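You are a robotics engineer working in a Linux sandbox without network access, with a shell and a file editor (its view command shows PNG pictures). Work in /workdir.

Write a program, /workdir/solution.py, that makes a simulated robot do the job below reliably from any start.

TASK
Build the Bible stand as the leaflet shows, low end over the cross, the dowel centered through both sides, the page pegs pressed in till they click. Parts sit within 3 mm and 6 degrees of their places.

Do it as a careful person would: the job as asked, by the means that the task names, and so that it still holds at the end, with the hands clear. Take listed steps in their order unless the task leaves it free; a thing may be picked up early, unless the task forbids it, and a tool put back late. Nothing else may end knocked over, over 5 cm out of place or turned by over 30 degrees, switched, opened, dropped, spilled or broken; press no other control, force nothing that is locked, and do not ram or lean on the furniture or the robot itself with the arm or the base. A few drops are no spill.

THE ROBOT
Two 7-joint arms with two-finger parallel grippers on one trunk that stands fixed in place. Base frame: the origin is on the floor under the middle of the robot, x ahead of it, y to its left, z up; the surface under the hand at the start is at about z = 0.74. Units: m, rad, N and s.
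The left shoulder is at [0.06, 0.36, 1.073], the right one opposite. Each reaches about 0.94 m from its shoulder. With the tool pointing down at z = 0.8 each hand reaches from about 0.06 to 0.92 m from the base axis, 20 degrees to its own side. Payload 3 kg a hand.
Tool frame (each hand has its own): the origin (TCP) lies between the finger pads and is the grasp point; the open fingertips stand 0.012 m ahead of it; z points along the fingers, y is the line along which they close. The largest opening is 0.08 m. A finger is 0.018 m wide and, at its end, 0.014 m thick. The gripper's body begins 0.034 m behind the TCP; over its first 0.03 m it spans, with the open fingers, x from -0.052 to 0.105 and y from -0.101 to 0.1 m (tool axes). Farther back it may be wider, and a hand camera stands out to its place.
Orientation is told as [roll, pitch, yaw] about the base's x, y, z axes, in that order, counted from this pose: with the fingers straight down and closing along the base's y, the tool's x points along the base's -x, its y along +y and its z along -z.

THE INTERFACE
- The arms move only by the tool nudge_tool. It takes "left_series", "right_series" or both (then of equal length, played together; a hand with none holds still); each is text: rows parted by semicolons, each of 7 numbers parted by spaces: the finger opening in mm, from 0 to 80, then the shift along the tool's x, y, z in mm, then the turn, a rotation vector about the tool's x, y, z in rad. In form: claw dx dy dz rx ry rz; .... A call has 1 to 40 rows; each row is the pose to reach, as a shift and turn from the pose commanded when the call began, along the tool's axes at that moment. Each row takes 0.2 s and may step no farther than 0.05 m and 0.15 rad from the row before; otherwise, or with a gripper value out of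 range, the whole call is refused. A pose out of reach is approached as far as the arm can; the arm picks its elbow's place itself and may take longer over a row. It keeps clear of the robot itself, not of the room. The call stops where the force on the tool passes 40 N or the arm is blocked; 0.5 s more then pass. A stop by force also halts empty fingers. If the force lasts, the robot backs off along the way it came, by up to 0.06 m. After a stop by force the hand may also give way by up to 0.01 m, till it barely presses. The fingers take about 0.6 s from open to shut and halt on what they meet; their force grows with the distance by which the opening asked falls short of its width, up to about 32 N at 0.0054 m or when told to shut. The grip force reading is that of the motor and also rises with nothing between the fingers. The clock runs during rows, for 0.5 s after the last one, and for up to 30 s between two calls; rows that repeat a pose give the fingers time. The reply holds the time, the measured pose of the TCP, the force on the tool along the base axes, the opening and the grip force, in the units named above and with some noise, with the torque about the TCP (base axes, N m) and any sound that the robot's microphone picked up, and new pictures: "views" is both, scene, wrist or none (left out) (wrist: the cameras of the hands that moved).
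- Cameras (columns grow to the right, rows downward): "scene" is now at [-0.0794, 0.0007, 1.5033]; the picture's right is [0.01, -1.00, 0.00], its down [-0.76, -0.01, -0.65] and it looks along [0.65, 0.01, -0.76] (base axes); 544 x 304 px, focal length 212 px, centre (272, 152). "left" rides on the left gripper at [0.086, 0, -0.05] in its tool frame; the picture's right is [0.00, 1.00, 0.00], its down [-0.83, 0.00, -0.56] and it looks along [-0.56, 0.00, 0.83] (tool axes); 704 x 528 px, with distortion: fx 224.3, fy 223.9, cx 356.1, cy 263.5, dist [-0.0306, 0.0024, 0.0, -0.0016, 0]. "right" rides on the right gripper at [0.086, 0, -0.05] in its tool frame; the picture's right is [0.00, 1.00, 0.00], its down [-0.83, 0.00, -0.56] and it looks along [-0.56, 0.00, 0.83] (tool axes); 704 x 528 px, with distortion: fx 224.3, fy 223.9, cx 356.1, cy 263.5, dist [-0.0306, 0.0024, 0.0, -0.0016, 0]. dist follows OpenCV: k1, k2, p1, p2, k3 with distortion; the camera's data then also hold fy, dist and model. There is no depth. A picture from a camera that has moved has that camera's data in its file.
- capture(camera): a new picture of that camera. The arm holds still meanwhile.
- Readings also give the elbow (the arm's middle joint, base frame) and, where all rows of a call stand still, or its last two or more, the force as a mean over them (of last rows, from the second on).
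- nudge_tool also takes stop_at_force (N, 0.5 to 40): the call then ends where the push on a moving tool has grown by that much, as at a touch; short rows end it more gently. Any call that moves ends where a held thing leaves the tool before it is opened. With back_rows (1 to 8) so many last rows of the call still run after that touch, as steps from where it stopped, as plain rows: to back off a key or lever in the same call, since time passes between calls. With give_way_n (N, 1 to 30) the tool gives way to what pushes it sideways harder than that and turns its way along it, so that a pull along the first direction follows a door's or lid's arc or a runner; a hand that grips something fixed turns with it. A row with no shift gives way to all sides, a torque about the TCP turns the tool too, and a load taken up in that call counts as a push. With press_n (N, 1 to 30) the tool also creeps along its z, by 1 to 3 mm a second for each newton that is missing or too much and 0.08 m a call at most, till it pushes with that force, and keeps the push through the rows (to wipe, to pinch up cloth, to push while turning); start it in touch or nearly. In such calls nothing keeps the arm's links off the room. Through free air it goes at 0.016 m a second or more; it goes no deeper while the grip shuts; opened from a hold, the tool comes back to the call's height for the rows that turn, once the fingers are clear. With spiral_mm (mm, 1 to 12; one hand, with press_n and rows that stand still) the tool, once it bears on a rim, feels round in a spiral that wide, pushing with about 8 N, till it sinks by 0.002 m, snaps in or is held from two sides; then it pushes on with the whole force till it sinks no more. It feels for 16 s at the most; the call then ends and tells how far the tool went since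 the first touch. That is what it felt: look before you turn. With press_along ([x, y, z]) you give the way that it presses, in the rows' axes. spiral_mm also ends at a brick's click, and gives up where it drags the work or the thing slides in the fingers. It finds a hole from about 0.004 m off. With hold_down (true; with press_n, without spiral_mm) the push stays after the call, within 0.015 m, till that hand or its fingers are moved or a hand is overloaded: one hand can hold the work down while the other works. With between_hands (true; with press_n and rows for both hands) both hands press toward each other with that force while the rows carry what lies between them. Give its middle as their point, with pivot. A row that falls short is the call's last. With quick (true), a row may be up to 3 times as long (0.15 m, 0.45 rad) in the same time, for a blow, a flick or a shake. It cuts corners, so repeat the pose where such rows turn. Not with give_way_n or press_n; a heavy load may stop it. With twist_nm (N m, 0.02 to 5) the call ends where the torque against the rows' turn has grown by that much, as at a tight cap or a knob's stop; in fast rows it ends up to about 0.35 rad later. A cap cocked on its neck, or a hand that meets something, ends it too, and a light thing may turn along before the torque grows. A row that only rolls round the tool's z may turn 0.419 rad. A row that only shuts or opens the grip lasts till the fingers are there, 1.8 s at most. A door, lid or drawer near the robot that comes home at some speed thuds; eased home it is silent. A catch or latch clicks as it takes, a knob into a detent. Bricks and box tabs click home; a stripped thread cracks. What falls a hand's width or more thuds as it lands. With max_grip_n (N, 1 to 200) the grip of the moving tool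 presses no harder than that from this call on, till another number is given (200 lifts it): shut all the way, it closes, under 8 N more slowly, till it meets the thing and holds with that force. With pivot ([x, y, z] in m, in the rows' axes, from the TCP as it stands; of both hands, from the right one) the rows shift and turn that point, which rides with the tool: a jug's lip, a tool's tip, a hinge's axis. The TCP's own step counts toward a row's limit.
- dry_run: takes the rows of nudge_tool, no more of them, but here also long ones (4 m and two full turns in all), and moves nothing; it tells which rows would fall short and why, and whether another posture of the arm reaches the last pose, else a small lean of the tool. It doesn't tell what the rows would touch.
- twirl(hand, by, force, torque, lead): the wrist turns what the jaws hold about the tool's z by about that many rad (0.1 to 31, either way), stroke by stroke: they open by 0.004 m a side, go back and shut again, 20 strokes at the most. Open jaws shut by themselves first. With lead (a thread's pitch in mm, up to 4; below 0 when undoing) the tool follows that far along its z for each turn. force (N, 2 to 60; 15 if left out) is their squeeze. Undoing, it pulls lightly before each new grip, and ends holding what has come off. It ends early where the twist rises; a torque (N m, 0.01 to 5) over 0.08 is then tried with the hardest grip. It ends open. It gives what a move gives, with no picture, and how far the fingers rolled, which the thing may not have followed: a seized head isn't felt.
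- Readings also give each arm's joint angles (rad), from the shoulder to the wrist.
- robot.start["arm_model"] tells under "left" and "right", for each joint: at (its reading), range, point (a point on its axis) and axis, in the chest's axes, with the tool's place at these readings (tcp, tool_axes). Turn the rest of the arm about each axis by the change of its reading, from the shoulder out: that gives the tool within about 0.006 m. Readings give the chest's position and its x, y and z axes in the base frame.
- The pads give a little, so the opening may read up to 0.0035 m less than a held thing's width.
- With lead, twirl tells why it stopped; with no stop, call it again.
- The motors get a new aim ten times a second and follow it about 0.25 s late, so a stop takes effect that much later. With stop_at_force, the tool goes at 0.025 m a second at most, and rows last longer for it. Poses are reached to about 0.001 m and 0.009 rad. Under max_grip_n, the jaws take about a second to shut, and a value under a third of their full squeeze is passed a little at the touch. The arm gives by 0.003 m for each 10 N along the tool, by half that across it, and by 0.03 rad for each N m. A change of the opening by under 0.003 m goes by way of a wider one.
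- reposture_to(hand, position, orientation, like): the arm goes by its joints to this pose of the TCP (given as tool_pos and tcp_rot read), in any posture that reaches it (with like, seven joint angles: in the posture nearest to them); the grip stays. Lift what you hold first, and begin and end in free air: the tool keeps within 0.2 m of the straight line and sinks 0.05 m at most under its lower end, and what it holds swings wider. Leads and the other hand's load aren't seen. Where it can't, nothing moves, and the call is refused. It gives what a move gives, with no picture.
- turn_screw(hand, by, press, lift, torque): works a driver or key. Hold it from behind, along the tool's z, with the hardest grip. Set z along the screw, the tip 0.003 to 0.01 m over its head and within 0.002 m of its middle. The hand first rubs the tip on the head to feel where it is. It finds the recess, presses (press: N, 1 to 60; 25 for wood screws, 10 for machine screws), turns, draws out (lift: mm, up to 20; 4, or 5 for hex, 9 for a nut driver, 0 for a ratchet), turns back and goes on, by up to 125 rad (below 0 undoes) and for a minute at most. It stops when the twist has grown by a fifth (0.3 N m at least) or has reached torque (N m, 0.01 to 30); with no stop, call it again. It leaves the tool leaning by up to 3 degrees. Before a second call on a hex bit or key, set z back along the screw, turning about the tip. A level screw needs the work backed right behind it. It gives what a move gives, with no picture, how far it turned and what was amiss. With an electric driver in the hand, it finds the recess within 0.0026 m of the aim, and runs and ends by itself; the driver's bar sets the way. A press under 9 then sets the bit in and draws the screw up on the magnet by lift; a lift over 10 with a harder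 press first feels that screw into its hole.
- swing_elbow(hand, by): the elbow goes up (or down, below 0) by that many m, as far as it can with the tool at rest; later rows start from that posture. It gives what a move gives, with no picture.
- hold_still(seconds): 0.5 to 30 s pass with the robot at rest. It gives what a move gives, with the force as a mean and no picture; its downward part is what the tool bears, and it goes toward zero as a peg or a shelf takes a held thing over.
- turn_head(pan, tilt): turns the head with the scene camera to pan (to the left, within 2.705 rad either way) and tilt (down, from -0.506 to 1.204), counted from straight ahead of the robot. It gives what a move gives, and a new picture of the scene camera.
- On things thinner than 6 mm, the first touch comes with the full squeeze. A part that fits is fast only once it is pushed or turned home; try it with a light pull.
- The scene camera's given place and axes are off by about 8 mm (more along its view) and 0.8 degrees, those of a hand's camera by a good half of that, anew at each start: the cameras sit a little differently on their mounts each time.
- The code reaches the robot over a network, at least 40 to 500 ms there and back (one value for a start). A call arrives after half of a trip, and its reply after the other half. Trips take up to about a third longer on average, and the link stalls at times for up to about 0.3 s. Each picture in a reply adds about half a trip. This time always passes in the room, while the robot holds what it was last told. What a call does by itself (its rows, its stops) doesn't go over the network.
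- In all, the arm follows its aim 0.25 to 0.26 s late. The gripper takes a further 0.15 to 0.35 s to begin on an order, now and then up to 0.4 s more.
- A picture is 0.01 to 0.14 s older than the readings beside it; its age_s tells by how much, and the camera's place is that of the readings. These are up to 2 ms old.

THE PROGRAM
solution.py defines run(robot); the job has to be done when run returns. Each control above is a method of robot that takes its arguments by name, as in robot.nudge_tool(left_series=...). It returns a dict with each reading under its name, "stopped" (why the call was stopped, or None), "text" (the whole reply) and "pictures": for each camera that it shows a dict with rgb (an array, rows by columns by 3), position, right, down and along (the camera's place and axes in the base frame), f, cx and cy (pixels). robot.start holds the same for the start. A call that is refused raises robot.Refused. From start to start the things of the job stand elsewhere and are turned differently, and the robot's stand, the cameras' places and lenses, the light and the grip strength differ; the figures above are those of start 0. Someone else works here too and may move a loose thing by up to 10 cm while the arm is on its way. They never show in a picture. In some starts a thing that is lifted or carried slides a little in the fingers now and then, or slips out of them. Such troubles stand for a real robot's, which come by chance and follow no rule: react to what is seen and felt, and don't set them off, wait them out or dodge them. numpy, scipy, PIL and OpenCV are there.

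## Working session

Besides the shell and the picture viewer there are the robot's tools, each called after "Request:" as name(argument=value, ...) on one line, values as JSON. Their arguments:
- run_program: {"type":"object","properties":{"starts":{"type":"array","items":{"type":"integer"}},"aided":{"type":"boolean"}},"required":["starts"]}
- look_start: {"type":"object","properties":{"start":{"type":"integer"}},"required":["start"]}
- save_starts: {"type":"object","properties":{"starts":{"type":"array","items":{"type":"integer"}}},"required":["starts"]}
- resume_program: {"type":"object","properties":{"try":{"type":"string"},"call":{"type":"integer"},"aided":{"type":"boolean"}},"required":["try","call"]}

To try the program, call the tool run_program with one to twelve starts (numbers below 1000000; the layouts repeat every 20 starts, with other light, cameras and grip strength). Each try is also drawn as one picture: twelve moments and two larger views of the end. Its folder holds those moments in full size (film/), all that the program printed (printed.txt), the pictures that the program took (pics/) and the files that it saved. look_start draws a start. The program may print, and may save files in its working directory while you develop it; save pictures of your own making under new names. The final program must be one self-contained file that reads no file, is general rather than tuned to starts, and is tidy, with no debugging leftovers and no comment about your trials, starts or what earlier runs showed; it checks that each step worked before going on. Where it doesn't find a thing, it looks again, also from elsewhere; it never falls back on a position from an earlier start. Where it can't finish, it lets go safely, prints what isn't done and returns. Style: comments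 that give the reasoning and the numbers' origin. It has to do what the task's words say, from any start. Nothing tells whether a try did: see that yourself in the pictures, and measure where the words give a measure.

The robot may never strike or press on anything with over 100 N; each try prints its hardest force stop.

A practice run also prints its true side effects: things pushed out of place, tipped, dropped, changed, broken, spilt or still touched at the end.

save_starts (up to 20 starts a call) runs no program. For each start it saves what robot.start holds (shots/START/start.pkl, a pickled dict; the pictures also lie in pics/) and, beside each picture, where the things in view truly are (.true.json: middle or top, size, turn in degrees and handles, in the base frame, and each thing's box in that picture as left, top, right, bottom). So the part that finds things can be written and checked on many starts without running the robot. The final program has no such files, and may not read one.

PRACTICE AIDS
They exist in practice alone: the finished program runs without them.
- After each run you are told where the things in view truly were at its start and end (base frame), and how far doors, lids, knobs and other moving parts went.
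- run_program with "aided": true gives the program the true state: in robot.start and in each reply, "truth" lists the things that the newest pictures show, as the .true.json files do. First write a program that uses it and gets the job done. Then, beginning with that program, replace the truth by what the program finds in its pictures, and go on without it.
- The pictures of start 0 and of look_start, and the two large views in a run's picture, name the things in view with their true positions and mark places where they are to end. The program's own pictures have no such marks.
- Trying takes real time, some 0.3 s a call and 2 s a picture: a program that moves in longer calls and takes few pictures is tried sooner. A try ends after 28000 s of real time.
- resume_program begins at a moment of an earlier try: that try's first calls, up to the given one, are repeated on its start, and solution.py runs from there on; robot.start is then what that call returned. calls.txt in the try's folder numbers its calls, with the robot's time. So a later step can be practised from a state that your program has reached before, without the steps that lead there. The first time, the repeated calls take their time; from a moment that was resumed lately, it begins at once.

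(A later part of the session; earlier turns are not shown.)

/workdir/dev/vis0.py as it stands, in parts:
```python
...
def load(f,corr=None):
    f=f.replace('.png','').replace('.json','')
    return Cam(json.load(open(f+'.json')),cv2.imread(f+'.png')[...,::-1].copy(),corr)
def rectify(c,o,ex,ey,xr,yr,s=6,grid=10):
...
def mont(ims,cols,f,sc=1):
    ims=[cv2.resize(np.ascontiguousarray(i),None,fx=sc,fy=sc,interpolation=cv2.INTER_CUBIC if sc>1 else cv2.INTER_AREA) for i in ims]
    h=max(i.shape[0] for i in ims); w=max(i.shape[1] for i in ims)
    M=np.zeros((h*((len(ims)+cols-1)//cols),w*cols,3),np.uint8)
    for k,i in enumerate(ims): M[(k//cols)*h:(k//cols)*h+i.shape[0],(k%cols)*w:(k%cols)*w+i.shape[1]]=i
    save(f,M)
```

View /workdir/dev/a.png

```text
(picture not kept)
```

View /workdir/dev/b.png

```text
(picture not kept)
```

```bash
cd /workdir; df -h . | tail -1; mkdir -p src; cat > src/a_geom.py <<'E'
import cv2
import numpy as np
from scipy.spatial.transform import Rotation

MM = 1e-3
DEG = np.pi / 180
TABLE = 0.74
X, Y, Z = np.eye(3)


# --------------------------------------------------------------------------
# Poses are 4 x 4 matrices.
# --------------------------------------------------------------------------

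def pose(position=(0, 0, 0), axes=None):
    T = np.eye(4)
    T[:3, 3] = position
    if axes is not None:
        T[:3, :3] = axes
    return T


def shift(x=0.0, y=0.0, z=0.0):
    return pose((x, y, z))


def turn(axis, angle):
    return pose(axes=cv2.Rodrigues(np.asarray(axis, float) * angle)[0])


def twist(six):
    """The pose given by a shift and a rotation vector."""
    return pose(six[:3], cv2.Rodrigues(np.asarray(six[3:], float))[0])


def untwist(T):
    return np.r_[T[:3, 3], Rotation.from_matrix(T[:3, :3]).as_rotvec()]


def inv(T):
    return pose(-T[:3, :3].T @ T[:3, 3], T[:3, :3].T)


def apply(T, points):
    return np.asarray(points, float) @ T[:3, :3].T + T[:3, 3]


def unit(v):
    return v / (np.linalg.norm(v, axis=-1, keepdims=True) + 1e-12)


def heading(v):
    return np.arctan2(v[1], v[0])


def wrap(angle):
    return (angle + np.pi) % (2 * np.pi) - np.pi


def apart(A, B):
    """Distance and angle between two poses."""
    d = untwist(inv(A) @ B)
    return np.linalg.norm(d[:3]), np.linalg.norm(d[3:])


def between(A, B, share):
    return A @ twist(untwist(inv(A) @ B) * share)


# --------------------------------------------------------------------------
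# Shapes: edges to look for, and convex blocks that hide things and may be hit.
# A block is six planes (outward normal, offset).
# --------------------------------------------------------------------------

def block(x0, x1, y0, y1, z0, z1, rise=0.0):
    """A box in mm; its top is z1 at x0 and climbs by `rise` per unit of x."""
    k = np.hypot(1, rise)
    planes = np.array([[-1, 0, 0, x0], [1, 0, 0, -x1], [0, -1, 0, y0], [0, 1, 0, -y1], [0, 0, -1, z0],
                       [-rise / k, 0, 1 / k, (rise * x0 - z1) / k]], float)
    return planes * [1, 1, 1, MM]


def placed(blocks, T):
    return np.asarray(blocks) @ inv(T)


def clearance(points, blocks):
    """Lower bound of the distance of the points from the blocks."""
    if not len(blocks):
        return 1.0
    return (blocks[..., :3] @ points.T + blocks[..., 3:]).max(1).min()


def hidden(eye, points, blocks, slack=0.4 * MM):
    """Which points the blocks hide from the eye (ray clipping; grazing by `slack` is free)."""
    if not len(blocks):
        return np.zeros(len(points), bool)
    start = (blocks[..., :3] @ eye + blocks[..., 3] + slack)[..., None]
    rate = blocks[..., :3] @ (points - eye).T
    cut = -start / np.where(np.abs(rate) < 1e-12, 1e-12, rate)
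    enter = np.where(rate < 0, cut, 0).max(1)
    leave = np.where(rate >= 0, cut, 1).min(1)
    return (enter < leave).any(0)


class Shape:
    """Edge samples of a part in its own frame. Sizes are given in mm."""

    def __init__(self, name, blocks):
        self.name, self.blocks = name, np.array(blocks)
        self.samples = np.zeros((0, 4, 3))      # point, tangent, the normals of its two faces
        self.labels = []
        self.rings = np.zeros((0, 3))           # turned parts: height, radius, slope of the outline

    def line(self, a, b, n1, n2, label, step=3.0):
        a, b = np.array(a, float), np.array(b, float)
        length = np.linalg.norm(b - a)
        if length < 4:
            return
        # 1.5 mm from the corners, where edges run together in the picture.
        share = np.linspace(1.5, length - 1.5, max(3, round(length / step))) / length
        rows = [[(a + (b - a) * s) * MM, (b - a) / length, n1, n2] for s in share]
        self.samples = np.concatenate([self.samples, rows])
        self.labels += [label] * len(rows)

    def loop(self, corners, normal, label, step=3.0):
        """A mark or an opening on one face."""
        for i, a in enumerate(corners):
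            self.line(a, corners[(i + 1) % len(corners)], normal, normal, f"{label}{i}", step)

    def circle(self, centre, radius, normal, label, rim=False, count=20):
        """The mouth of a hole, or with `rim` the end of a cylinder."""
        u = unit(np.cross(normal, [0.3, 0.5, 0.8]))
        v = np.cross(normal, u)
        for a in np.arange(count) * 2 * np.pi / count:
            out = u * np.cos(a) + v * np.sin(a)
            row = [(centre + radius * out) * MM, np.cross(normal, out), normal, out if rim else normal]
            self.samples = np.concatenate([self.samples, [row]])
            self.labels.append(label)

    def board(self, outline, thickness, step=3.0):
        """A board cut to an anticlockwise (x, z) outline, with y across it."""
        P = np.array([[x, 0, z] for x, z in outline], float)
        normals = [np.cross(unit(b - a), Y) for a, b in zip(P, np.roll(P, -1, 0))]
        h = Y * thickness / 2
        for i, (a, b) in enumerate(zip(P, np.roll(P, -1, 0))):
            for side in (-1, 1):
                self.line(a + side * h, b + side * h, normals[i], side * Y, f"e{i}", step)
            self.line(a - h, a + h, normals[i], normals[i - 1], f"c{i}", 1.5)

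    def edges(self, eye):
        """Points and tangents of the edges that face an eye (in the part's frame), and their labels."""
        point, tangent, n1, n2 = self.samples.transpose(1, 0, 2)
        look = unit(eye - point)
        keep = np.maximum((look * n1).sum(1), (look * n2).sum(1)) > 0.12
        point, tangent, labels = point[keep], tangent[keep], np.array(self.labels)[keep]
        if not len(self.rings):
            keep = ~hidden(eye, point, self.blocks)
            return point[keep], tangent[keep], labels[keep]
        # The outline of a turned part is where the line of sight touches each ring.
        z, r, slope = self.rings.T
        cos = (r + slope * (eye[2] - z)) / max(np.hypot(eye[0], eye[1]), 1e-6)
        seen = np.abs(cos) < 0.95
        for side in (-1, 1):
            a = heading(eye) + side * np.arccos(cos[seen])
            out = np.c_[np.cos(a), np.sin(a), 0 * a]
            point = np.r_[point, out * r[seen, None] + Z * z[seen, None]]
            tangent = np.r_[tangent, unit(out * slope[seen, None] + Z)]
            labels = np.r_[labels, ["outline"] * seen.sum()]
        keep = ~hidden(eye, point, self.blocks, slack=1.5 * MM)
        return point[keep], tangent[keep], labels[keep]
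E
cat > src/b_parts.py <<'E'


# --------------------------------------------------------------------------
# The kit, in mm, measured in close pictures.
# --------------------------------------------------------------------------

SLOT_Y = 65.0           # the sides stand this far from the middle of the plinth
TAB = 13.5              # the tab under a side
NOTCHES = (-58.0, -18.0, 20.0, 58.0)    # along a side: the ledge's, then the three rails'
NOTCH_DEPTH = 18.5      # under the sloped edge
LAP = 14.0              # depth of the notches in a rail and in the ledge
HOLE = np.array([36.0, 0.0, 33.5])      # the dowel's hole in a side
PEG_Y = 40.0            # the holes in the ledge
PIN = 10.0


def slope_top(x):
    """Height of a side's sloped edge over its shoulders."""
    return 81.0 + 0.6 * x


def make_plinth():
    """Origin in the middle of the top, x away from the cross."""
    s = Shape("plinth", [block(-80, 80, -100, 100, -22, 0)])
    s.board([(-80, -22), (80, -22), (80, 0), (-80, 0)], 200, step=4)
    for y in (-SLOT_Y, SLOT_Y):
        s.loop([(-45.6, y - 5.1, 0), (45.6, y - 5.1, 0), (45.6, y + 5.1, 0), (-45.6, y + 5.1, 0)], Z, f"slot{y:+.0f}_")
    half = [(-71, 2.6), (-47.5, 2.6), (-47.5, 12), (-42.3, 12), (-42.3, 2.6), (-33, 2.6)]
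    s.loop([(x, y, 0) for x, y in half] + [(x, -y, 0) for x, y in half[::-1]], Z, "cross", step=1.5)
    return s


def make_side():
    """Origin between the shoulders, x toward the high end."""
    outline = [(-75, 0), (-45, 0), (-45, -TAB), (45, -TAB), (45, 0), (75, 0), (75, slope_top(75))]
    blocks, right = [block(-45, 45, -4.5, 4.5, -TAB, 1)], 75
    for x in NOTCHES[::-1]:
        half = 6.6 if x == NOTCHES[0] else 5.1
        a, b, floor = x + half, x - half, slope_top(x) - NOTCH_DEPTH
        outline += [(a, slope_top(a)), (a, floor), (b, floor), (b, slope_top(b))]
        blocks += [block(a, right, -4.5, 4.5, 0, slope_top(a), 0.6), block(b - 1, a + 1, -4.5, 4.5, 0, floor)]
        right = b
    s = Shape("side", blocks + [block(-75, right, -4.5, 4.5, 0, slope_top(-75), 0.6)])
    s.board(outline + [(-75, slope_top(-75))], 9)
    for side in (-1, 1):
        s.circle(HOLE + side * 4.5 * Y, 5.6, side * Y, "hole")
    return s


def make_bar(name, height, thickness):
    """A rail or the ledge. Origin in the middle of the top, x along it."""
    h, low, lap = thickness / 2, -height, LAP - height
    s = Shape(name, [block(-100, 100, -h, h, lap, 0)] +
              [block(a, b, -h, h, low, lap + 1) for a, b in ((-100, -70.2), (-59.8, 59.8), (70.2, 100))])
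    s.board([(-100, low), (-70.2, low), (-70.2, lap), (-59.8, lap), (-59.8, low), (59.8, low), (59.8, lap),
             (70.2, lap), (70.2, low), (100, low), (100, 0), (-100, 0)], thickness, step=4)
    return s


def make_ledge():
    s = make_bar("ledge", 54, 12)
    for x in (-PEG_Y, PEG_Y):
        s.circle(X * x, 3.3, Z, f"hole{x:+.0f}")
    return s


def make_dowel():
    """Origin in the middle, z along it."""
    s = Shape("dowel", [block(-5, 5, -5, 5, -90, 90)])
    s.rings = np.array([(z * MM, 5 * MM, 0) for z in np.linspace(-85, 85, 58)])
    for end in (-1, 1):
        s.circle(Z * 90 * end, 3.5, Z * end, f"end{end}", rim=True, count=16)
    return s


def make_peg():
    """Origin at the shoulder over the pin, z toward the knob."""
    s = Shape("peg", [block(-5.7, 5.7, -5.7, 5.7, 0, 25), block(-2.2, 2.2, -2.2, 2.2, -PIN, 1)])
    s.rings = np.array([(z * MM, 5.75 * MM, 0) for z in np.linspace(1.5, 15, 10)] +
                       [(z * MM, 2.25 * MM, 0) for z in np.linspace(-8, -1.5, 6)] +
                       [(z * MM, 5.75 * MM, 0) for z in (21.5, 22.5)])
    s.circle(Z * 0.0, 5.75, -Z, "shoulder", rim=True, count=16)
    s.circle(Z * -PIN, 1.6, -Z, "tip", rim=True, count=10)
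    s.circle(Z * 24.3, 5.0, Z, "top", rim=True, count=16)
    return s


PLINTH, SIDE, RAIL, LEDGE = make_plinth(), make_side(), make_bar("rail", 30, 9), make_ledge()
DOWEL, PEG = make_dowel(), make_peg()


# --------------------------------------------------------------------------
# The hand, in its tool frame: the given sizes, filled in from pictures of it.
# --------------------------------------------------------------------------

DOWN = pose(axes=np.diag([-1.0, 1.0, -1.0]))    # the tool at roll = pitch = yaw = 0
LENS = pose((0.086, 0, -0.05), [[0, -0.8268, -0.5625], [1, 0, 0], [0, -0.5625, 0.8268]])


def hand_boxes(opening):
    """Boxes in mm: body, flange, rear box, camera, its stalk, wrist, then each finger in four steps."""
    boxes = [(-22, 22, -103, 103, -108, -34), (-31, 31, -35, 35, -110, -60), (-53, -25, -18, 18, -82, -42),
             (74, 112, -16, 16, -84, -47), (30, 85, -6, 6, -98, -72), (-46, 46, -92, 92, -150, -108),
             (-48, 48, -48, 48, -260, -150)]
    h = opening / 2
    for x, inner, outer, z0, z1 in ((9, 0, 14.5, -7, 11.5), (10, 5, 20, -14, -7), (10.5, 9, 25, -21, -14),
                                    (11, 12, 26.5, -34, -21)):
        boxes += [(-x, x, h + inner, h + outer, z0, z1), (-x, x, -h - outer, -h - inner, z0, z1)]
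    return boxes


def hand_blocks(opening):
    return np.array([block(*b) for b in hand_boxes(opening)])
E
cat > src/c_vision.py <<'E'


# --------------------------------------------------------------------------
# Seeing: the known shapes are fitted to the edges in the pictures.
# --------------------------------------------------------------------------

class View:
    """A picture, the pose of its camera, and what of the hands is in its way."""

    def __init__(self, picture, hand, eye, blockers):
        self.hand, self.eye, self.blockers = hand, eye, blockers
        self.focal = np.array([picture["f"], picture.get("fy", picture["f"])])
        self.centre = np.array([picture["cx"], picture["cy"]])
        self.dist = np.array(picture.get("dist", np.zeros(5)), float)
        self.image = cv2.GaussianBlur(np.asarray(picture["rgb"], np.float32), (0, 0), 0.6)

    def pixels(self, points):
        """Pixels of points in the camera's frame, by OpenCV's lens model."""
        depth = np.maximum(points[..., 2], 1e-3)
        x, y = np.clip(points[..., 0] / depth, -2.2, 2.2), np.clip(points[..., 1] / depth, -2.2, 2.2)
        k1, k2, p1, p2, k3 = self.dist
        r2 = x * x + y * y
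        g = 1 + r2 * (k1 + r2 * (k2 + r2 * k3))
        return np.stack([x * g + 2 * p1 * x * y + p2 * (r2 + 2 * x * x),
                         y * g + p1 * (r2 + 2 * y * y) + 2 * p2 * x * y], -1) * self.focal + self.centre

    def project(self, points):
        return self.pixels(apply(inv(self.eye), points))

    def inside(self, uv, margin=5):
        rows, columns = self.image.shape[:2]
        return ((uv > margin) & (uv < [columns - margin, rows - margin])).all(-1)

    def edge_strength(self, uv, normal, reach):
        """Colour change per pixel along each normal, in half pixels from -reach to reach, and the brightness."""
        steps = np.arange(-2 * reach - 1, 2 * reach + 2) * 0.5
        along = normal[:, ::-1] * [1, -1]
        colour = 0
        for t in (-1.2, 0, 1.2):
            at = ((uv + t * along)[:, None] + steps[:, None] * normal[:, None]).astype(np.float32)
            colour += cv2.remap(self.image, at, None, cv2.INTER_CUBIC, borderMode=cv2.BORDER_REPLICATE) / 3
        return np.linalg.norm(colour[:, 2:] - colour[:, :-2], axis=2), colour[:, 1:-1].mean(2)


class Sight:
    """One shape in one view. `place(x)` is its pose, and `eye(x)` the camera's, for the unknowns x."""

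    def __init__(self, view, shape, place, blockers=(), eye=None):
        self.view, self.shape, self.place = view, shape, place
        self.eye = eye or (lambda x: view.eye)
        self.blockers = np.concatenate([view.blockers, np.reshape(blockers, (-1, 6, 4))])

    def measure(self, x, reach):
        """For the visible edge samples: how they move with x, and the edges found within `reach` pixels."""
        T, eye = self.place(x), self.eye(x)
        point, tangent, label = self.shape.edges(apply(inv(T), eye[:3, 3]))
        to_camera = inv(eye) @ T
        uv = self.view.pixels(apply(to_camera, point))
        along = self.view.pixels(apply(to_camera, point + MM * tangent)) - uv
        keep = self.view.inside(uv) & (np.linalg.norm(along, axis=1) > 0.2)
        keep[keep] = ~hidden(eye[:3, 3], apply(T, point[keep]), self.blockers, slack=-0.7 * MM)
        self.uv, self.label, point = uv[keep], label[keep], point[keep]
        self.normal = unit(along[keep])[:, ::-1] * [1, -1]
        if not keep.any():
            return np.zeros((0, len(x))), np.zeros((0, 4 * reach + 1)), np.zeros((0, 4 * reach + 1))
        moved = [self.view.pixels(apply(inv(self.eye(x + d)) @ self.place(x + d), point)) for d in 1e-5 * np.eye(len(x))]
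        rates = ((np.array(moved) - self.uv) * self.normal).sum(2).T / 1e-5
        return (rates, *self.view.edge_strength(self.uv, self.normal, reach))


def find_peaks(strength, brightness):
    """Place (pixels from the middle) and quality (0 to 1) of each peak of the edge strength."""
    left, mid, right = strength[:, :-2], strength[:, 1:-1], strength[:, 2:]
    fine = 0.5 * (left - right) / np.minimum(left - 2 * mid + right, -1e-6)
    place = (np.arange(mid.shape[1]) - mid.shape[1] // 2 + np.clip(fine, -0.5, 0.5)) * 0.5
    # Grain and wood figure give about 1.5 levels a pixel, more where it is bright.
    floor = 2.5 + 0.03 * brightness[:, 1:-1]
    return place, np.where((mid > left) & (mid >= right), mid ** 2 / (mid ** 2 + floor ** 2), 0)


class Fit:
    """Finds the unknowns x that lay the sights' edges on the pictures' edges.

    `spread` is the standard deviation of x known beforehand. A random search over
    that range picks the right edges, then least squares gives a fraction of a pixel.
    `support` is the share of the visible edge length that was found.
    """

    def __init__(self, sights, spread, search=True):
        self.sights, self.spread = sights, np.array(spread, float)
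        self.x = np.zeros(len(self.spread))
        self.support, self.count, self.error = 0.0, 0, self.spread
        if not self.measure(2):
            return
        if search:
            self.search()
        for width in (1.5, 0.8, 0.6):
            if self.measure(4):
                self.refine(width)

    def measure(self, reach):
        self.rates, strength, brightness = map(np.concatenate, zip(*(s.measure(self.x, reach) for s in self.sights)))
        self.count = len(self.rates)
        if self.count >= 8:
            self.place, self.quality = find_peaks(strength, brightness)
        return self.count >= 8

    def search(self):
        reach = int(np.clip(2.5 * np.percentile(np.linalg.norm(self.rates * self.spread, axis=1), 85) + 2, 4, 40))
        self.measure(reach)
        some = slice(None, None, max(1, self.count // 350))
        rates, quality = self.rates[some], np.pad(self.quality[some], ((0, 0), (6, 6)))
        row, middle = np.arange(len(rates)), quality.shape[1] // 2
        random = np.random.default_rng(0)
        # Later rounds try near the best guesses, in steps shaped by what moves the edges.
        step = np.linalg.cholesky(np.linalg.inv(rates.T @ rates / len(rates) + np.diag(4 / self.spread ** 2)))
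        guesses = random.normal(size=(4000, len(self.x))) * self.spread
        for width in (max(reach / 8, 1.5), max(reach / 14, 1.1), 1.0, 0.7):
            blur = np.exp(-0.5 * (np.arange(-15, 16) * 0.5 / width) ** 2)
            table = np.minimum(cv2.filter2D(quality, -1, blur[None], borderType=cv2.BORDER_CONSTANT), 1)
            index = np.clip(np.rint(2 * guesses @ rates.T).astype(int) + middle, 0, 2 * middle)
            score = table[row, index].mean(1) - 0.004 * ((guesses / self.spread) ** 2).sum(1)
            best = guesses[np.argsort(-score)[:60]]
            near = np.repeat(best, 40, 0)
            guesses = np.r_[best, near + 0.8 * width * random.normal(size=near.shape) @ step.T]
        self.x = self.x + best[0]

    def refine(self, width):
        row, step = np.arange(self.count), np.zeros(len(self.x))
        for _ in range(6):
            miss = self.place - (self.rates @ step)[:, None]
            weight = self.quality * np.exp(-0.5 * (miss / width) ** 2)
            pick = weight.argmax(1)
            self.miss, self.weight = miss[row, pick], weight[row, pick]
            # Neighbouring samples err together, so each counts as if good to 1 pixel only.
            normal = (self.rates.T * self.weight) @ self.rates + np.diag(1 / self.spread ** 2)
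            pull = self.rates.T @ (self.weight * self.miss) - (self.x + step) / self.spread ** 2
            step = step + np.linalg.solve(normal, pull)
        self.x = self.x + step
        self.covariance = np.linalg.inv(normal)
        self.error = np.sqrt(np.diag(self.covariance))
        self.support = self.weight.mean()
E
cat > dev/dv.py <<'E'
import sys,glob,pickle,json
sys.path.insert(0,'/workdir/dev')
from vis0 import save,mont,rectify
for f in sorted(glob.glob('/workdir/src/[a-y]_*.py')): exec(compile(open(f).read(),f,'exec'))
np.set_printoptions(suppress=True,linewidth=200,precision=2)
def toolT(st,h): return pose(st[h+'_tool_pos'],Rotation.from_euler('xyz',st[h+'_tcp_rot']).as_matrix())@DOWN
def givenT(d):
    u,_,vt=np.linalg.svd(np.array([d['right'],d['down'],d['along']]).T); return pose(d['position'],u@vt)
def oldsnaps(run,mode='given'):
    out=[]
    for f in sorted(glob.glob(run+'/snap_*.pkl')):
        r=pickle.load(open(f,'rb')); (h,d),=r['pictures'].items(); st=r['state']
        bl=np.concatenate([placed(np.delete(hand_blocks(st[k+'_gripper_width']*1000),[3,4] if k==h else [],0),toolT(st,k)) for k in ('left','right')])
        v=View(d,h,givenT(d) if mode=='given' else toolT(st,h)@LENS,bl); v.st=st; v.raw=v.eye.copy(); v.rgb=d['rgb']; v.tag=f[-20:]; v.given=givenT(d)
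        out.append(v)
    return out
def draw(fit,sc=3,pad=25,only=None):
    ims={}; k=0; box={}
    for s in fit.sights:
        n=len(s.uv); v=s.view
        if id(v) not in ims: ims[id(v)]=cv2.resize((255*(np.clip(v.image,0,255)/255)**.75).astype(np.uint8),None,fx=sc,fy=sc,interpolation=cv2.INTER_CUBIC); box[id(v)]=[]
        im=ims[id(v)]; box[id(v)]+=list(s.uv)
        for uv,w in zip(s.uv,fit.weight[k:k+n] if hasattr(fit,'weight') else np.zeros(n)):
            cv2.circle(im,tuple(np.rint(((uv+.5)*sc-.5)*16).astype(int)),20,(0,255,0) if w>.4 else (255,0,255),-1,cv2.LINE_AA,4)
        k+=n
    out=[]
    for i,im in ims.items():
        if not box[i]: continue
        b=np.array(box[i]); lo=np.maximum(b.min(0)-pad,0).astype(int)*sc; hi=(b.max(0)+pad).astype(int)*sc
        out.append(im[lo[1]:hi[1],lo[0]:hi[0]][::-1,::-1])
    return out
E
cat > dev/t3.py <<'E'
from dv import *
import time
C=pickle.load(open('dev/c0.pkl','rb'))
for mode in ('given','read'):
    S=oldsnaps('runs/004_start0',mode)
    P0=shift(.636,-.007,.762)@turn(Z,1*DEG)
    for h,idx in (('right',[0,1,2,3,4,7]),('left',[13,14,15,16,17,19,24,29])):
        t=time.time()
        sights=[Sight(S[i],PLINTH,lambda x:P0@twist(x[:6]),eye=lambda x,v=S[i]:v.raw@twist(C[h]+x[6:])) for i in idx]
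        f=Fit(sights,[.002,.002,.002,.003,.003,.01]+[.002]*3+[.005]*3)
        print(mode,h,'sup %.3f rms %.3f'%(f.support,np.sqrt(np.average(f.miss**2,weights=f.weight))),f.count,f.x[:6]*1e3,(f.x[6:]+C[h])*1e3,f.error*1e3,'%.1fs'%(time.time()-t))
        m=C[h]+f.x[6:]; P1=P0@twist(f.x[:6])
        for i in idx:
            g=Fit([Sight(S[i],PLINTH,lambda x:P1@twist(np.r_[x[0],x[1],0,0,0,x[2]]),eye=lambda x:S[i].raw@twist(m))],[.002,.002,.01],False); print('    ',i,g.x*1e3,'%.2f'%g.support)
    mont(draw(f,2),4,'dev/a.png')
E
python3 dev/t3.py
```

```text
/dev/vda        252G  1.5G   80G   2% /
given right sup 0.686 rms 0.369 3077 [-0.69 -2.09  0.67  1.55  6.46 -4.35] [  0.22  -2.62  -8.86 -18.69   3.47  -2.34] [0.07 0.06 0.31 1.06 1.49 1.36 0.31 0.31 0.27 1.37 1.17 1.02] 0.2s
     0 [-0.01 -0.1  -0.76] 0.72
     1 [-0.17 -0.08 -1.29] 0.75
     2 [0.05 0.14 1.59] 0.75
     3 [ 0.    0.24 -2.72] 0.73
     4 [0.76 0.04 5.41] 0.73
     7 [-0.08 -0.08  3.32] 0.57
given left sup 0.682 rms 0.395 4000 [ 0.36  0.5  -0.99  1.69  7.16 -4.51] [ 3.85 -5.15 -6.87 -5.87  0.46  6.18] [0.06 0.06 0.37 0.74 0.83 0.63 0.13 0.19 0.35 0.51 0.42 0.32] 0.2s
     13 [-0.27  0.05  0.58] 0.74
     14 [-0.26  0.27  3.47] 0.82
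     15 [ 0.12  0.04 -2.49] 0.72
     16 [ 0.15 -0.18 -1.09] 0.81
     17 [ 0.12 -0.39 -0.5 ] 0.70
     19 [-0.25  0.41 -3.64] 0.66
     24 [-0.12  0.02 -0.47] 0.67
     29 [ 2.7  -0.47 -1.19] 0.78
read right sup 0.687 rms 0.370 3076 [ 0.32 -0.95  0.32  1.22  8.33 -5.42] [  0.16  -2.53  -9.08 -17.93   2.95  -0.45] [0.07 0.06 0.3  1.06 1.51 1.36 0.31 0.31 0.27 1.34 1.17 1.02] 0.2s
     0 [ 0.02  0.02 -0.37] 0.71
     1 [-0.28  0.01 -1.37] 0.75
     2 [-0.   -0.06  0.37] 0.74
     3 [ 0.02  0.06 -3.45] 0.74
     4 [ 0.4  -0.21  4.63] 0.72
     7 [-0.06  0.09  4.25] 0.58
read left sup 0.696 rms 0.380 4007 [ 0.43 -0.17 -1.    1.45  7.21 -5.49] [ 3.33 -5.37 -7.1  -5.59  2.94  6.45] [0.06 0.06 0.37 0.72 0.81 0.63 0.13 0.19 0.34 0.51 0.42 0.32] 0.2s
     13 [-0.17  0.16 -0.33] 0.74
     14 [-0.34  0.29  5.92] 0.82
     15 [ 0.01  0.38 -0.02] 0.72
     16 [ 0.13 -0.13 -0.12] 0.84
     17 [ 0.24 -0.04  1.13] 0.73
     19 [-0.29 -0.15 -0.68] 0.68
     24 [-0.1  -0.01 -0.93] 0.66
     29 [ 2.44 -0.46  0.23] 0.78
```

View /workdir/dev/a.png

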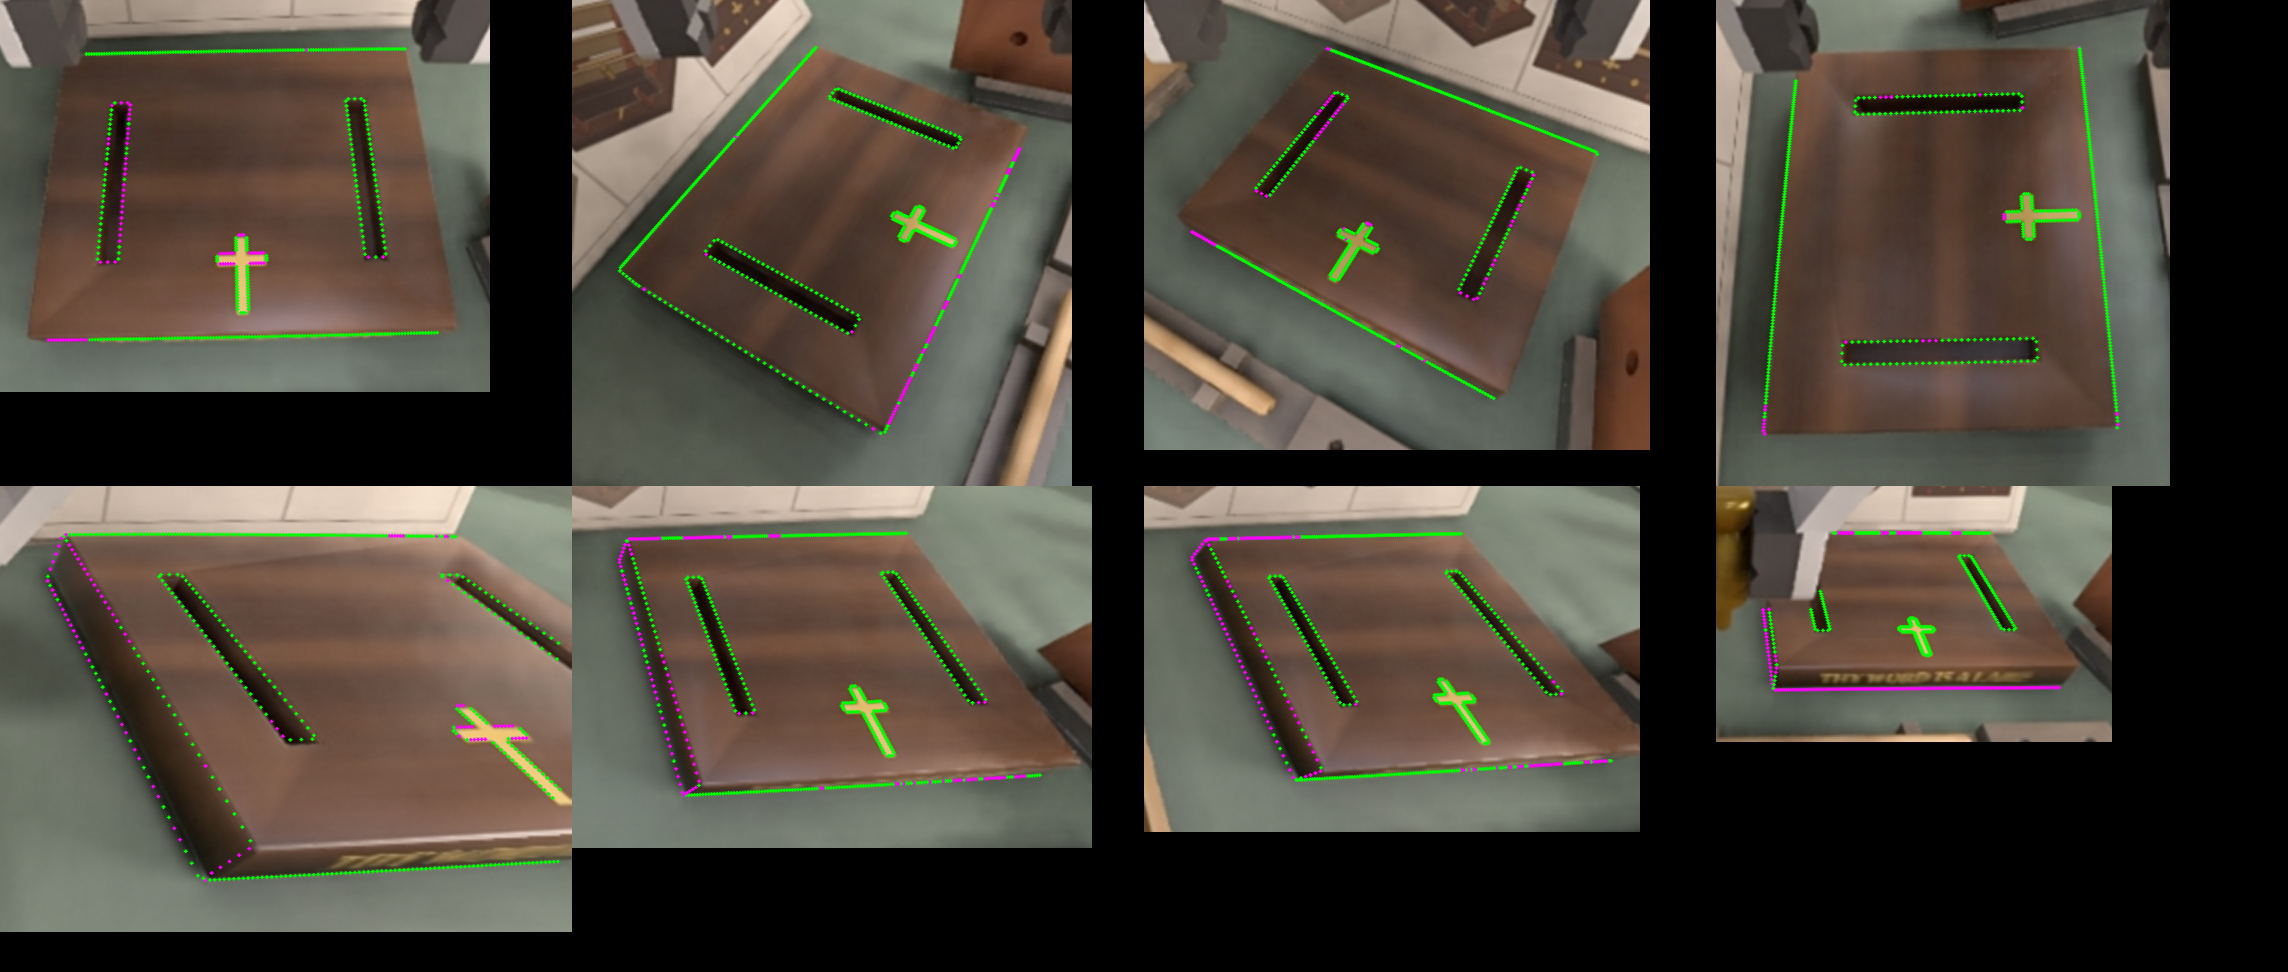

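```bash
cd /workdir; sed -i 's/np.cross(unit(b - a), Y) for a, b/np.cross(Y, unit(b - a)) for a, b/' src/a_geom.py
sed -i 's/        self.uv, self.label, point = uv\[keep\], label\[keep\], point\[keep\]/        self.uv, self.label, point = uv[keep], label[keep], point[keep]\n        self.point = point/' src/c_vision.py
cat >> dev/dv.py <<'E'
def label_offsets(f,shape=None,bysign=False,minw=3):
    rows={}; k=0
    for s in f.sights:
        n=len(s.uv)
        if shape is None or s.shape is shape:
            M=inv(s.eye(f.x))@s.place(f.x); uv=s.view.pixels(apply(M,s.point))
            J=np.array([((s.view.pixels(apply(M,s.point+1e-4*e))-uv)*s.normal).sum(1)*10 for e in np.eye(3)]).T
            q=f.quality[k:k+n]*np.exp(-.5*(f.place[k:k+n]/1.5)**2); i=q.argmax(1); r=np.arange(n)
            for l,j,m,w,p in zip(s.label,J,f.place[k:k+n][r,i],q[r,i],s.point):
                rows.setdefault(str(l)+(('+' if p[1]>0 else '-') if bysign else ''),[]).append((j,m,w,p))
        k+=n
    for l,v in rows.items():
        J=np.array([a[0] for a in v]); m=np.array([a[1] for a in v]); w0=w=np.array([a[2] for a in v])
        if w.sum()<minw: continue
        for _ in range(5):
            H=(J.T*w)@J+np.eye(3)*1.0; d=np.linalg.solve(H,J.T@(w*m)); w=w0*np.exp(-.5*((m-J@d)/.7)**2)
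        print('  %-12s n=%4d w=%.2f at'%(l,len(v),w0.mean()),np.mean([a[3] for a in v],0)*1e3,'off',d,'sd',np.sqrt(np.diag(np.linalg.inv(H))))
E
cat > dev/t3.py <<'E'
from dv import *
C=pickle.load(open('dev/c0.pkl','rb'))
for mode in ('given','read'):
    S=oldsnaps('runs/004_start0',mode)
    P0=shift(.636,-.007,.762)@turn(Z,.75*DEG)
    for h,idx in (('right',[0,1,2,3,4,7]),('left',[13,14,15,16,17,19,24,29])):
        sights=[Sight(S[i],PLINTH,lambda x:P0@twist(x[:6]),eye=lambda x,v=S[i]:v.raw@twist(C[h]+x[6:])) for i in idx]
        f=Fit(sights,[.002,.002,.002,.0003,.0003,.01]+[.002]*3+[.005]*3)
        print(mode,h,'sup %.3f rms %.3f'%(f.support,np.sqrt(np.average(f.miss**2,weights=f.weight))),f.count,f.x[:6]*1e3,(f.x[6:]+C[h])*1e3)
        if mode=='read' and h=='left': label_offsets(f,bysign=True)
c=S[13]; c.eye=c.raw@twist(C['left']+f.x[6:]); c.proj=c.project; P=P0@twist(f.x[:6])
mont([rectify(c,P[:3,3],-P[:3,1],P[:3,0],(-105,25),(-85,60),10,10)],1,'dev/a.png')
E
python3 dev/t3.py
```

```text
given right sup 0.644 rms 0.383 3852 [-0.89 -1.99 -1.12 -0.12  0.11 -0.86] [  1.5   -2.98  -7.33 -16.94  -1.89  -1.9 ]
given left sup 0.682 rms 0.396 4895 [-0.03  0.33 -0.4   0.22  0.17  1.33] [ 4.02 -5.72 -7.47 -9.4  -0.83  7.05]
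read right sup 0.637 rms 0.387 3840 [ 0.07 -0.86 -1.49 -0.09  0.14 -2.2 ] [  1.24  -2.95  -7.57 -16.53  -1.67  -0.47]
read left sup 0.687 rms 0.390 4905 [-0.01 -0.24 -0.68  0.19  0.16  1.18] [ 3.69 -6.25 -7.27 -9.77  0.91  7.64]
  e2-          n= 286 w=0.87 at [   3.01 -100.      0.  ] off [0.   0.66 0.12] sd [1.   0.15 0.16]
  e2+          n= 293 w=0.82 at [ -3.4 100.    0. ] off [-0.   -0.27  0.44] sd [1.   0.08 0.14]
  c2-          n= 525 w=0.86 at [ 80.   -48.37   0.  ] off [-0.37  0.    0.05] sd [0.17 1.   0.17]
  c2+          n= 478 w=0.87 at [80.  47.7  0. ] off [ 0.17  0.   -0.35] sd [0.15 1.   0.16]
  c3-          n= 456 w=0.91 at [-80.  -48.1   0. ] off [ 0.21  0.   -0.54] sd [0.06 1.   0.19]
  c3+          n= 522 w=0.90 at [-80.    50.51   0.  ] off [ 0.06  0.   -0.56] sd [0.06 1.   0.17]
  slot-65_0-   n= 226 w=0.93 at [  1.51 -70.1    0.  ] off [0.   0.2  0.22] sd [1.   0.15 0.15]
  slot-65_1-   n=  24 w=0.90 at [ 45.6 -65.    0. ] off [-0.23  0.   -0.08] sd [0.52 1.   0.57]
  slot-65_2-   n= 229 w=0.96 at [  1.39 -59.9    0.  ] off [ 0.   -0.32  0.01] sd [1.   0.14 0.14]
  slot-65_3-   n=  21 w=0.87 at [-45.6 -65.    0. ] off [-0.59 -0.    0.03] sd [0.34 1.   0.72]
  slot+65_0+   n= 226 w=0.90 at [-1.51 59.9   0.  ] off [0.   0.47 0.51] sd [1.   0.1  0.14]
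  slot+65_1+   n=  21 w=0.91 at [45.6 65.   0. ] off [ 0.11 -0.   -0.53] sd [0.47 1.   0.58]
  slot+65_2+   n= 219 w=0.96 at [-1.31 70.1   0.  ] off [0.   0.07 0.07] sd [1.   0.09 0.13]
  slot+65_3+   n=  24 w=0.91 at [-45.6  65.    0. ] off [-0.2  -0.    0.09] sd [0.3  1.   0.57]
  cross0+      n= 128 w=0.97 at [-59.25   2.6    0.  ] off [0.   0.24 0.33] sd [1.   0.14 0.14]
  cross1+      n=  48 w=0.94 at [-47.5   7.3   0. ] off [-0.17 -0.   -0.38] sd [0.22 1.   0.49]
  cross2+      n=  24 w=0.94 at [-44.9  12.    0. ] off [-0.   -0.17  0.37] sd [1.   0.29 0.32]
  cross3+      n=  48 w=0.94 at [-42.3   7.3   0. ] off [-0.22 -0.   -0.27] sd [0.23 1.   0.49]
  cross4+      n=  48 w=0.96 at [-37.65   2.6    0.  ] off [-0.    0.18  0.44] sd [1.   0.22 0.23]
  cross5+      n=   8 w=0.90 at [-33.    1.1   0. ] off [-0.45 -0.   -0.12] sd [0.48 1.   0.79]
  cross5-      n=  16 w=0.89 at [-33.    -0.55   0.  ] off [-0.53 -0.   -0.2 ] sd [0.38 1.   0.7 ]
  cross6-      n=  48 w=0.95 at [-37.65  -2.6    0.  ] off [0.   0.24 0.48] sd [1.   0.23 0.24]
  cross7-      n=  48 w=0.94 at [-42.3  -7.3   0. ] off [-0.15 -0.   -0.41] sd [0.23 1.   0.5 ]
  cross8-      n=  24 w=0.95 at [-44.9 -12.    0. ] off [0.   0.46 0.29] sd [1.   0.33 0.31]
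  cross9-      n=  48 w=0.94 at [-47.5  -7.3   0. ] off [-0.21 -0.   -0.36] sd [0.23 1.   0.49]
  cross10-     n= 126 w=0.97 at [-59.1  -2.6   0. ] off [0.   0.23 0.32] sd [1.   0.14 0.14]
  cross11-     n=  14 w=0.98 at [-71.    -0.55   0.  ] off [-0.04 -0.    0.09] sd [0.3  1.   0.75]
  cross11+     n=   8 w=0.94 at [-71.    1.1   0. ] off [-0.04 -0.   -0.02] sd [0.39 1.   0.83]
  c0-          n= 216 w=0.74 at [-80.   -46.56 -22.  ] off [-0.09 -0.    2.88] sd [0.16 1.   0.44]
  c0+          n= 297 w=0.79 at [-80.    52.73 -22.  ] off [ 0.63  0.   -1.12] sd [0.18 1.   0.56]
  e3-          n=  18 w=0.83 at [ -80. -100.  -11.] off [0.04 0.58 0.  ] sd [0.43 0.5  1.  ]
  e3+          n=  30 w=0.65 at [-80. 100. -11.] off [-0.14  0.06 -0.  ] sd [0.3  0.49 1.  ]
  e0+          n= 140 w=0.62 at [ -5.75 100.   -22.  ] off [ 0.   -0.99 -0.87] sd [1.   0.41 0.54]
  e1+          n=  18 w=0.63 at [ 80. 100. -11.] off [-0.73 -1.05 -0.  ] sd [0.81 0.59 1.  ]
```

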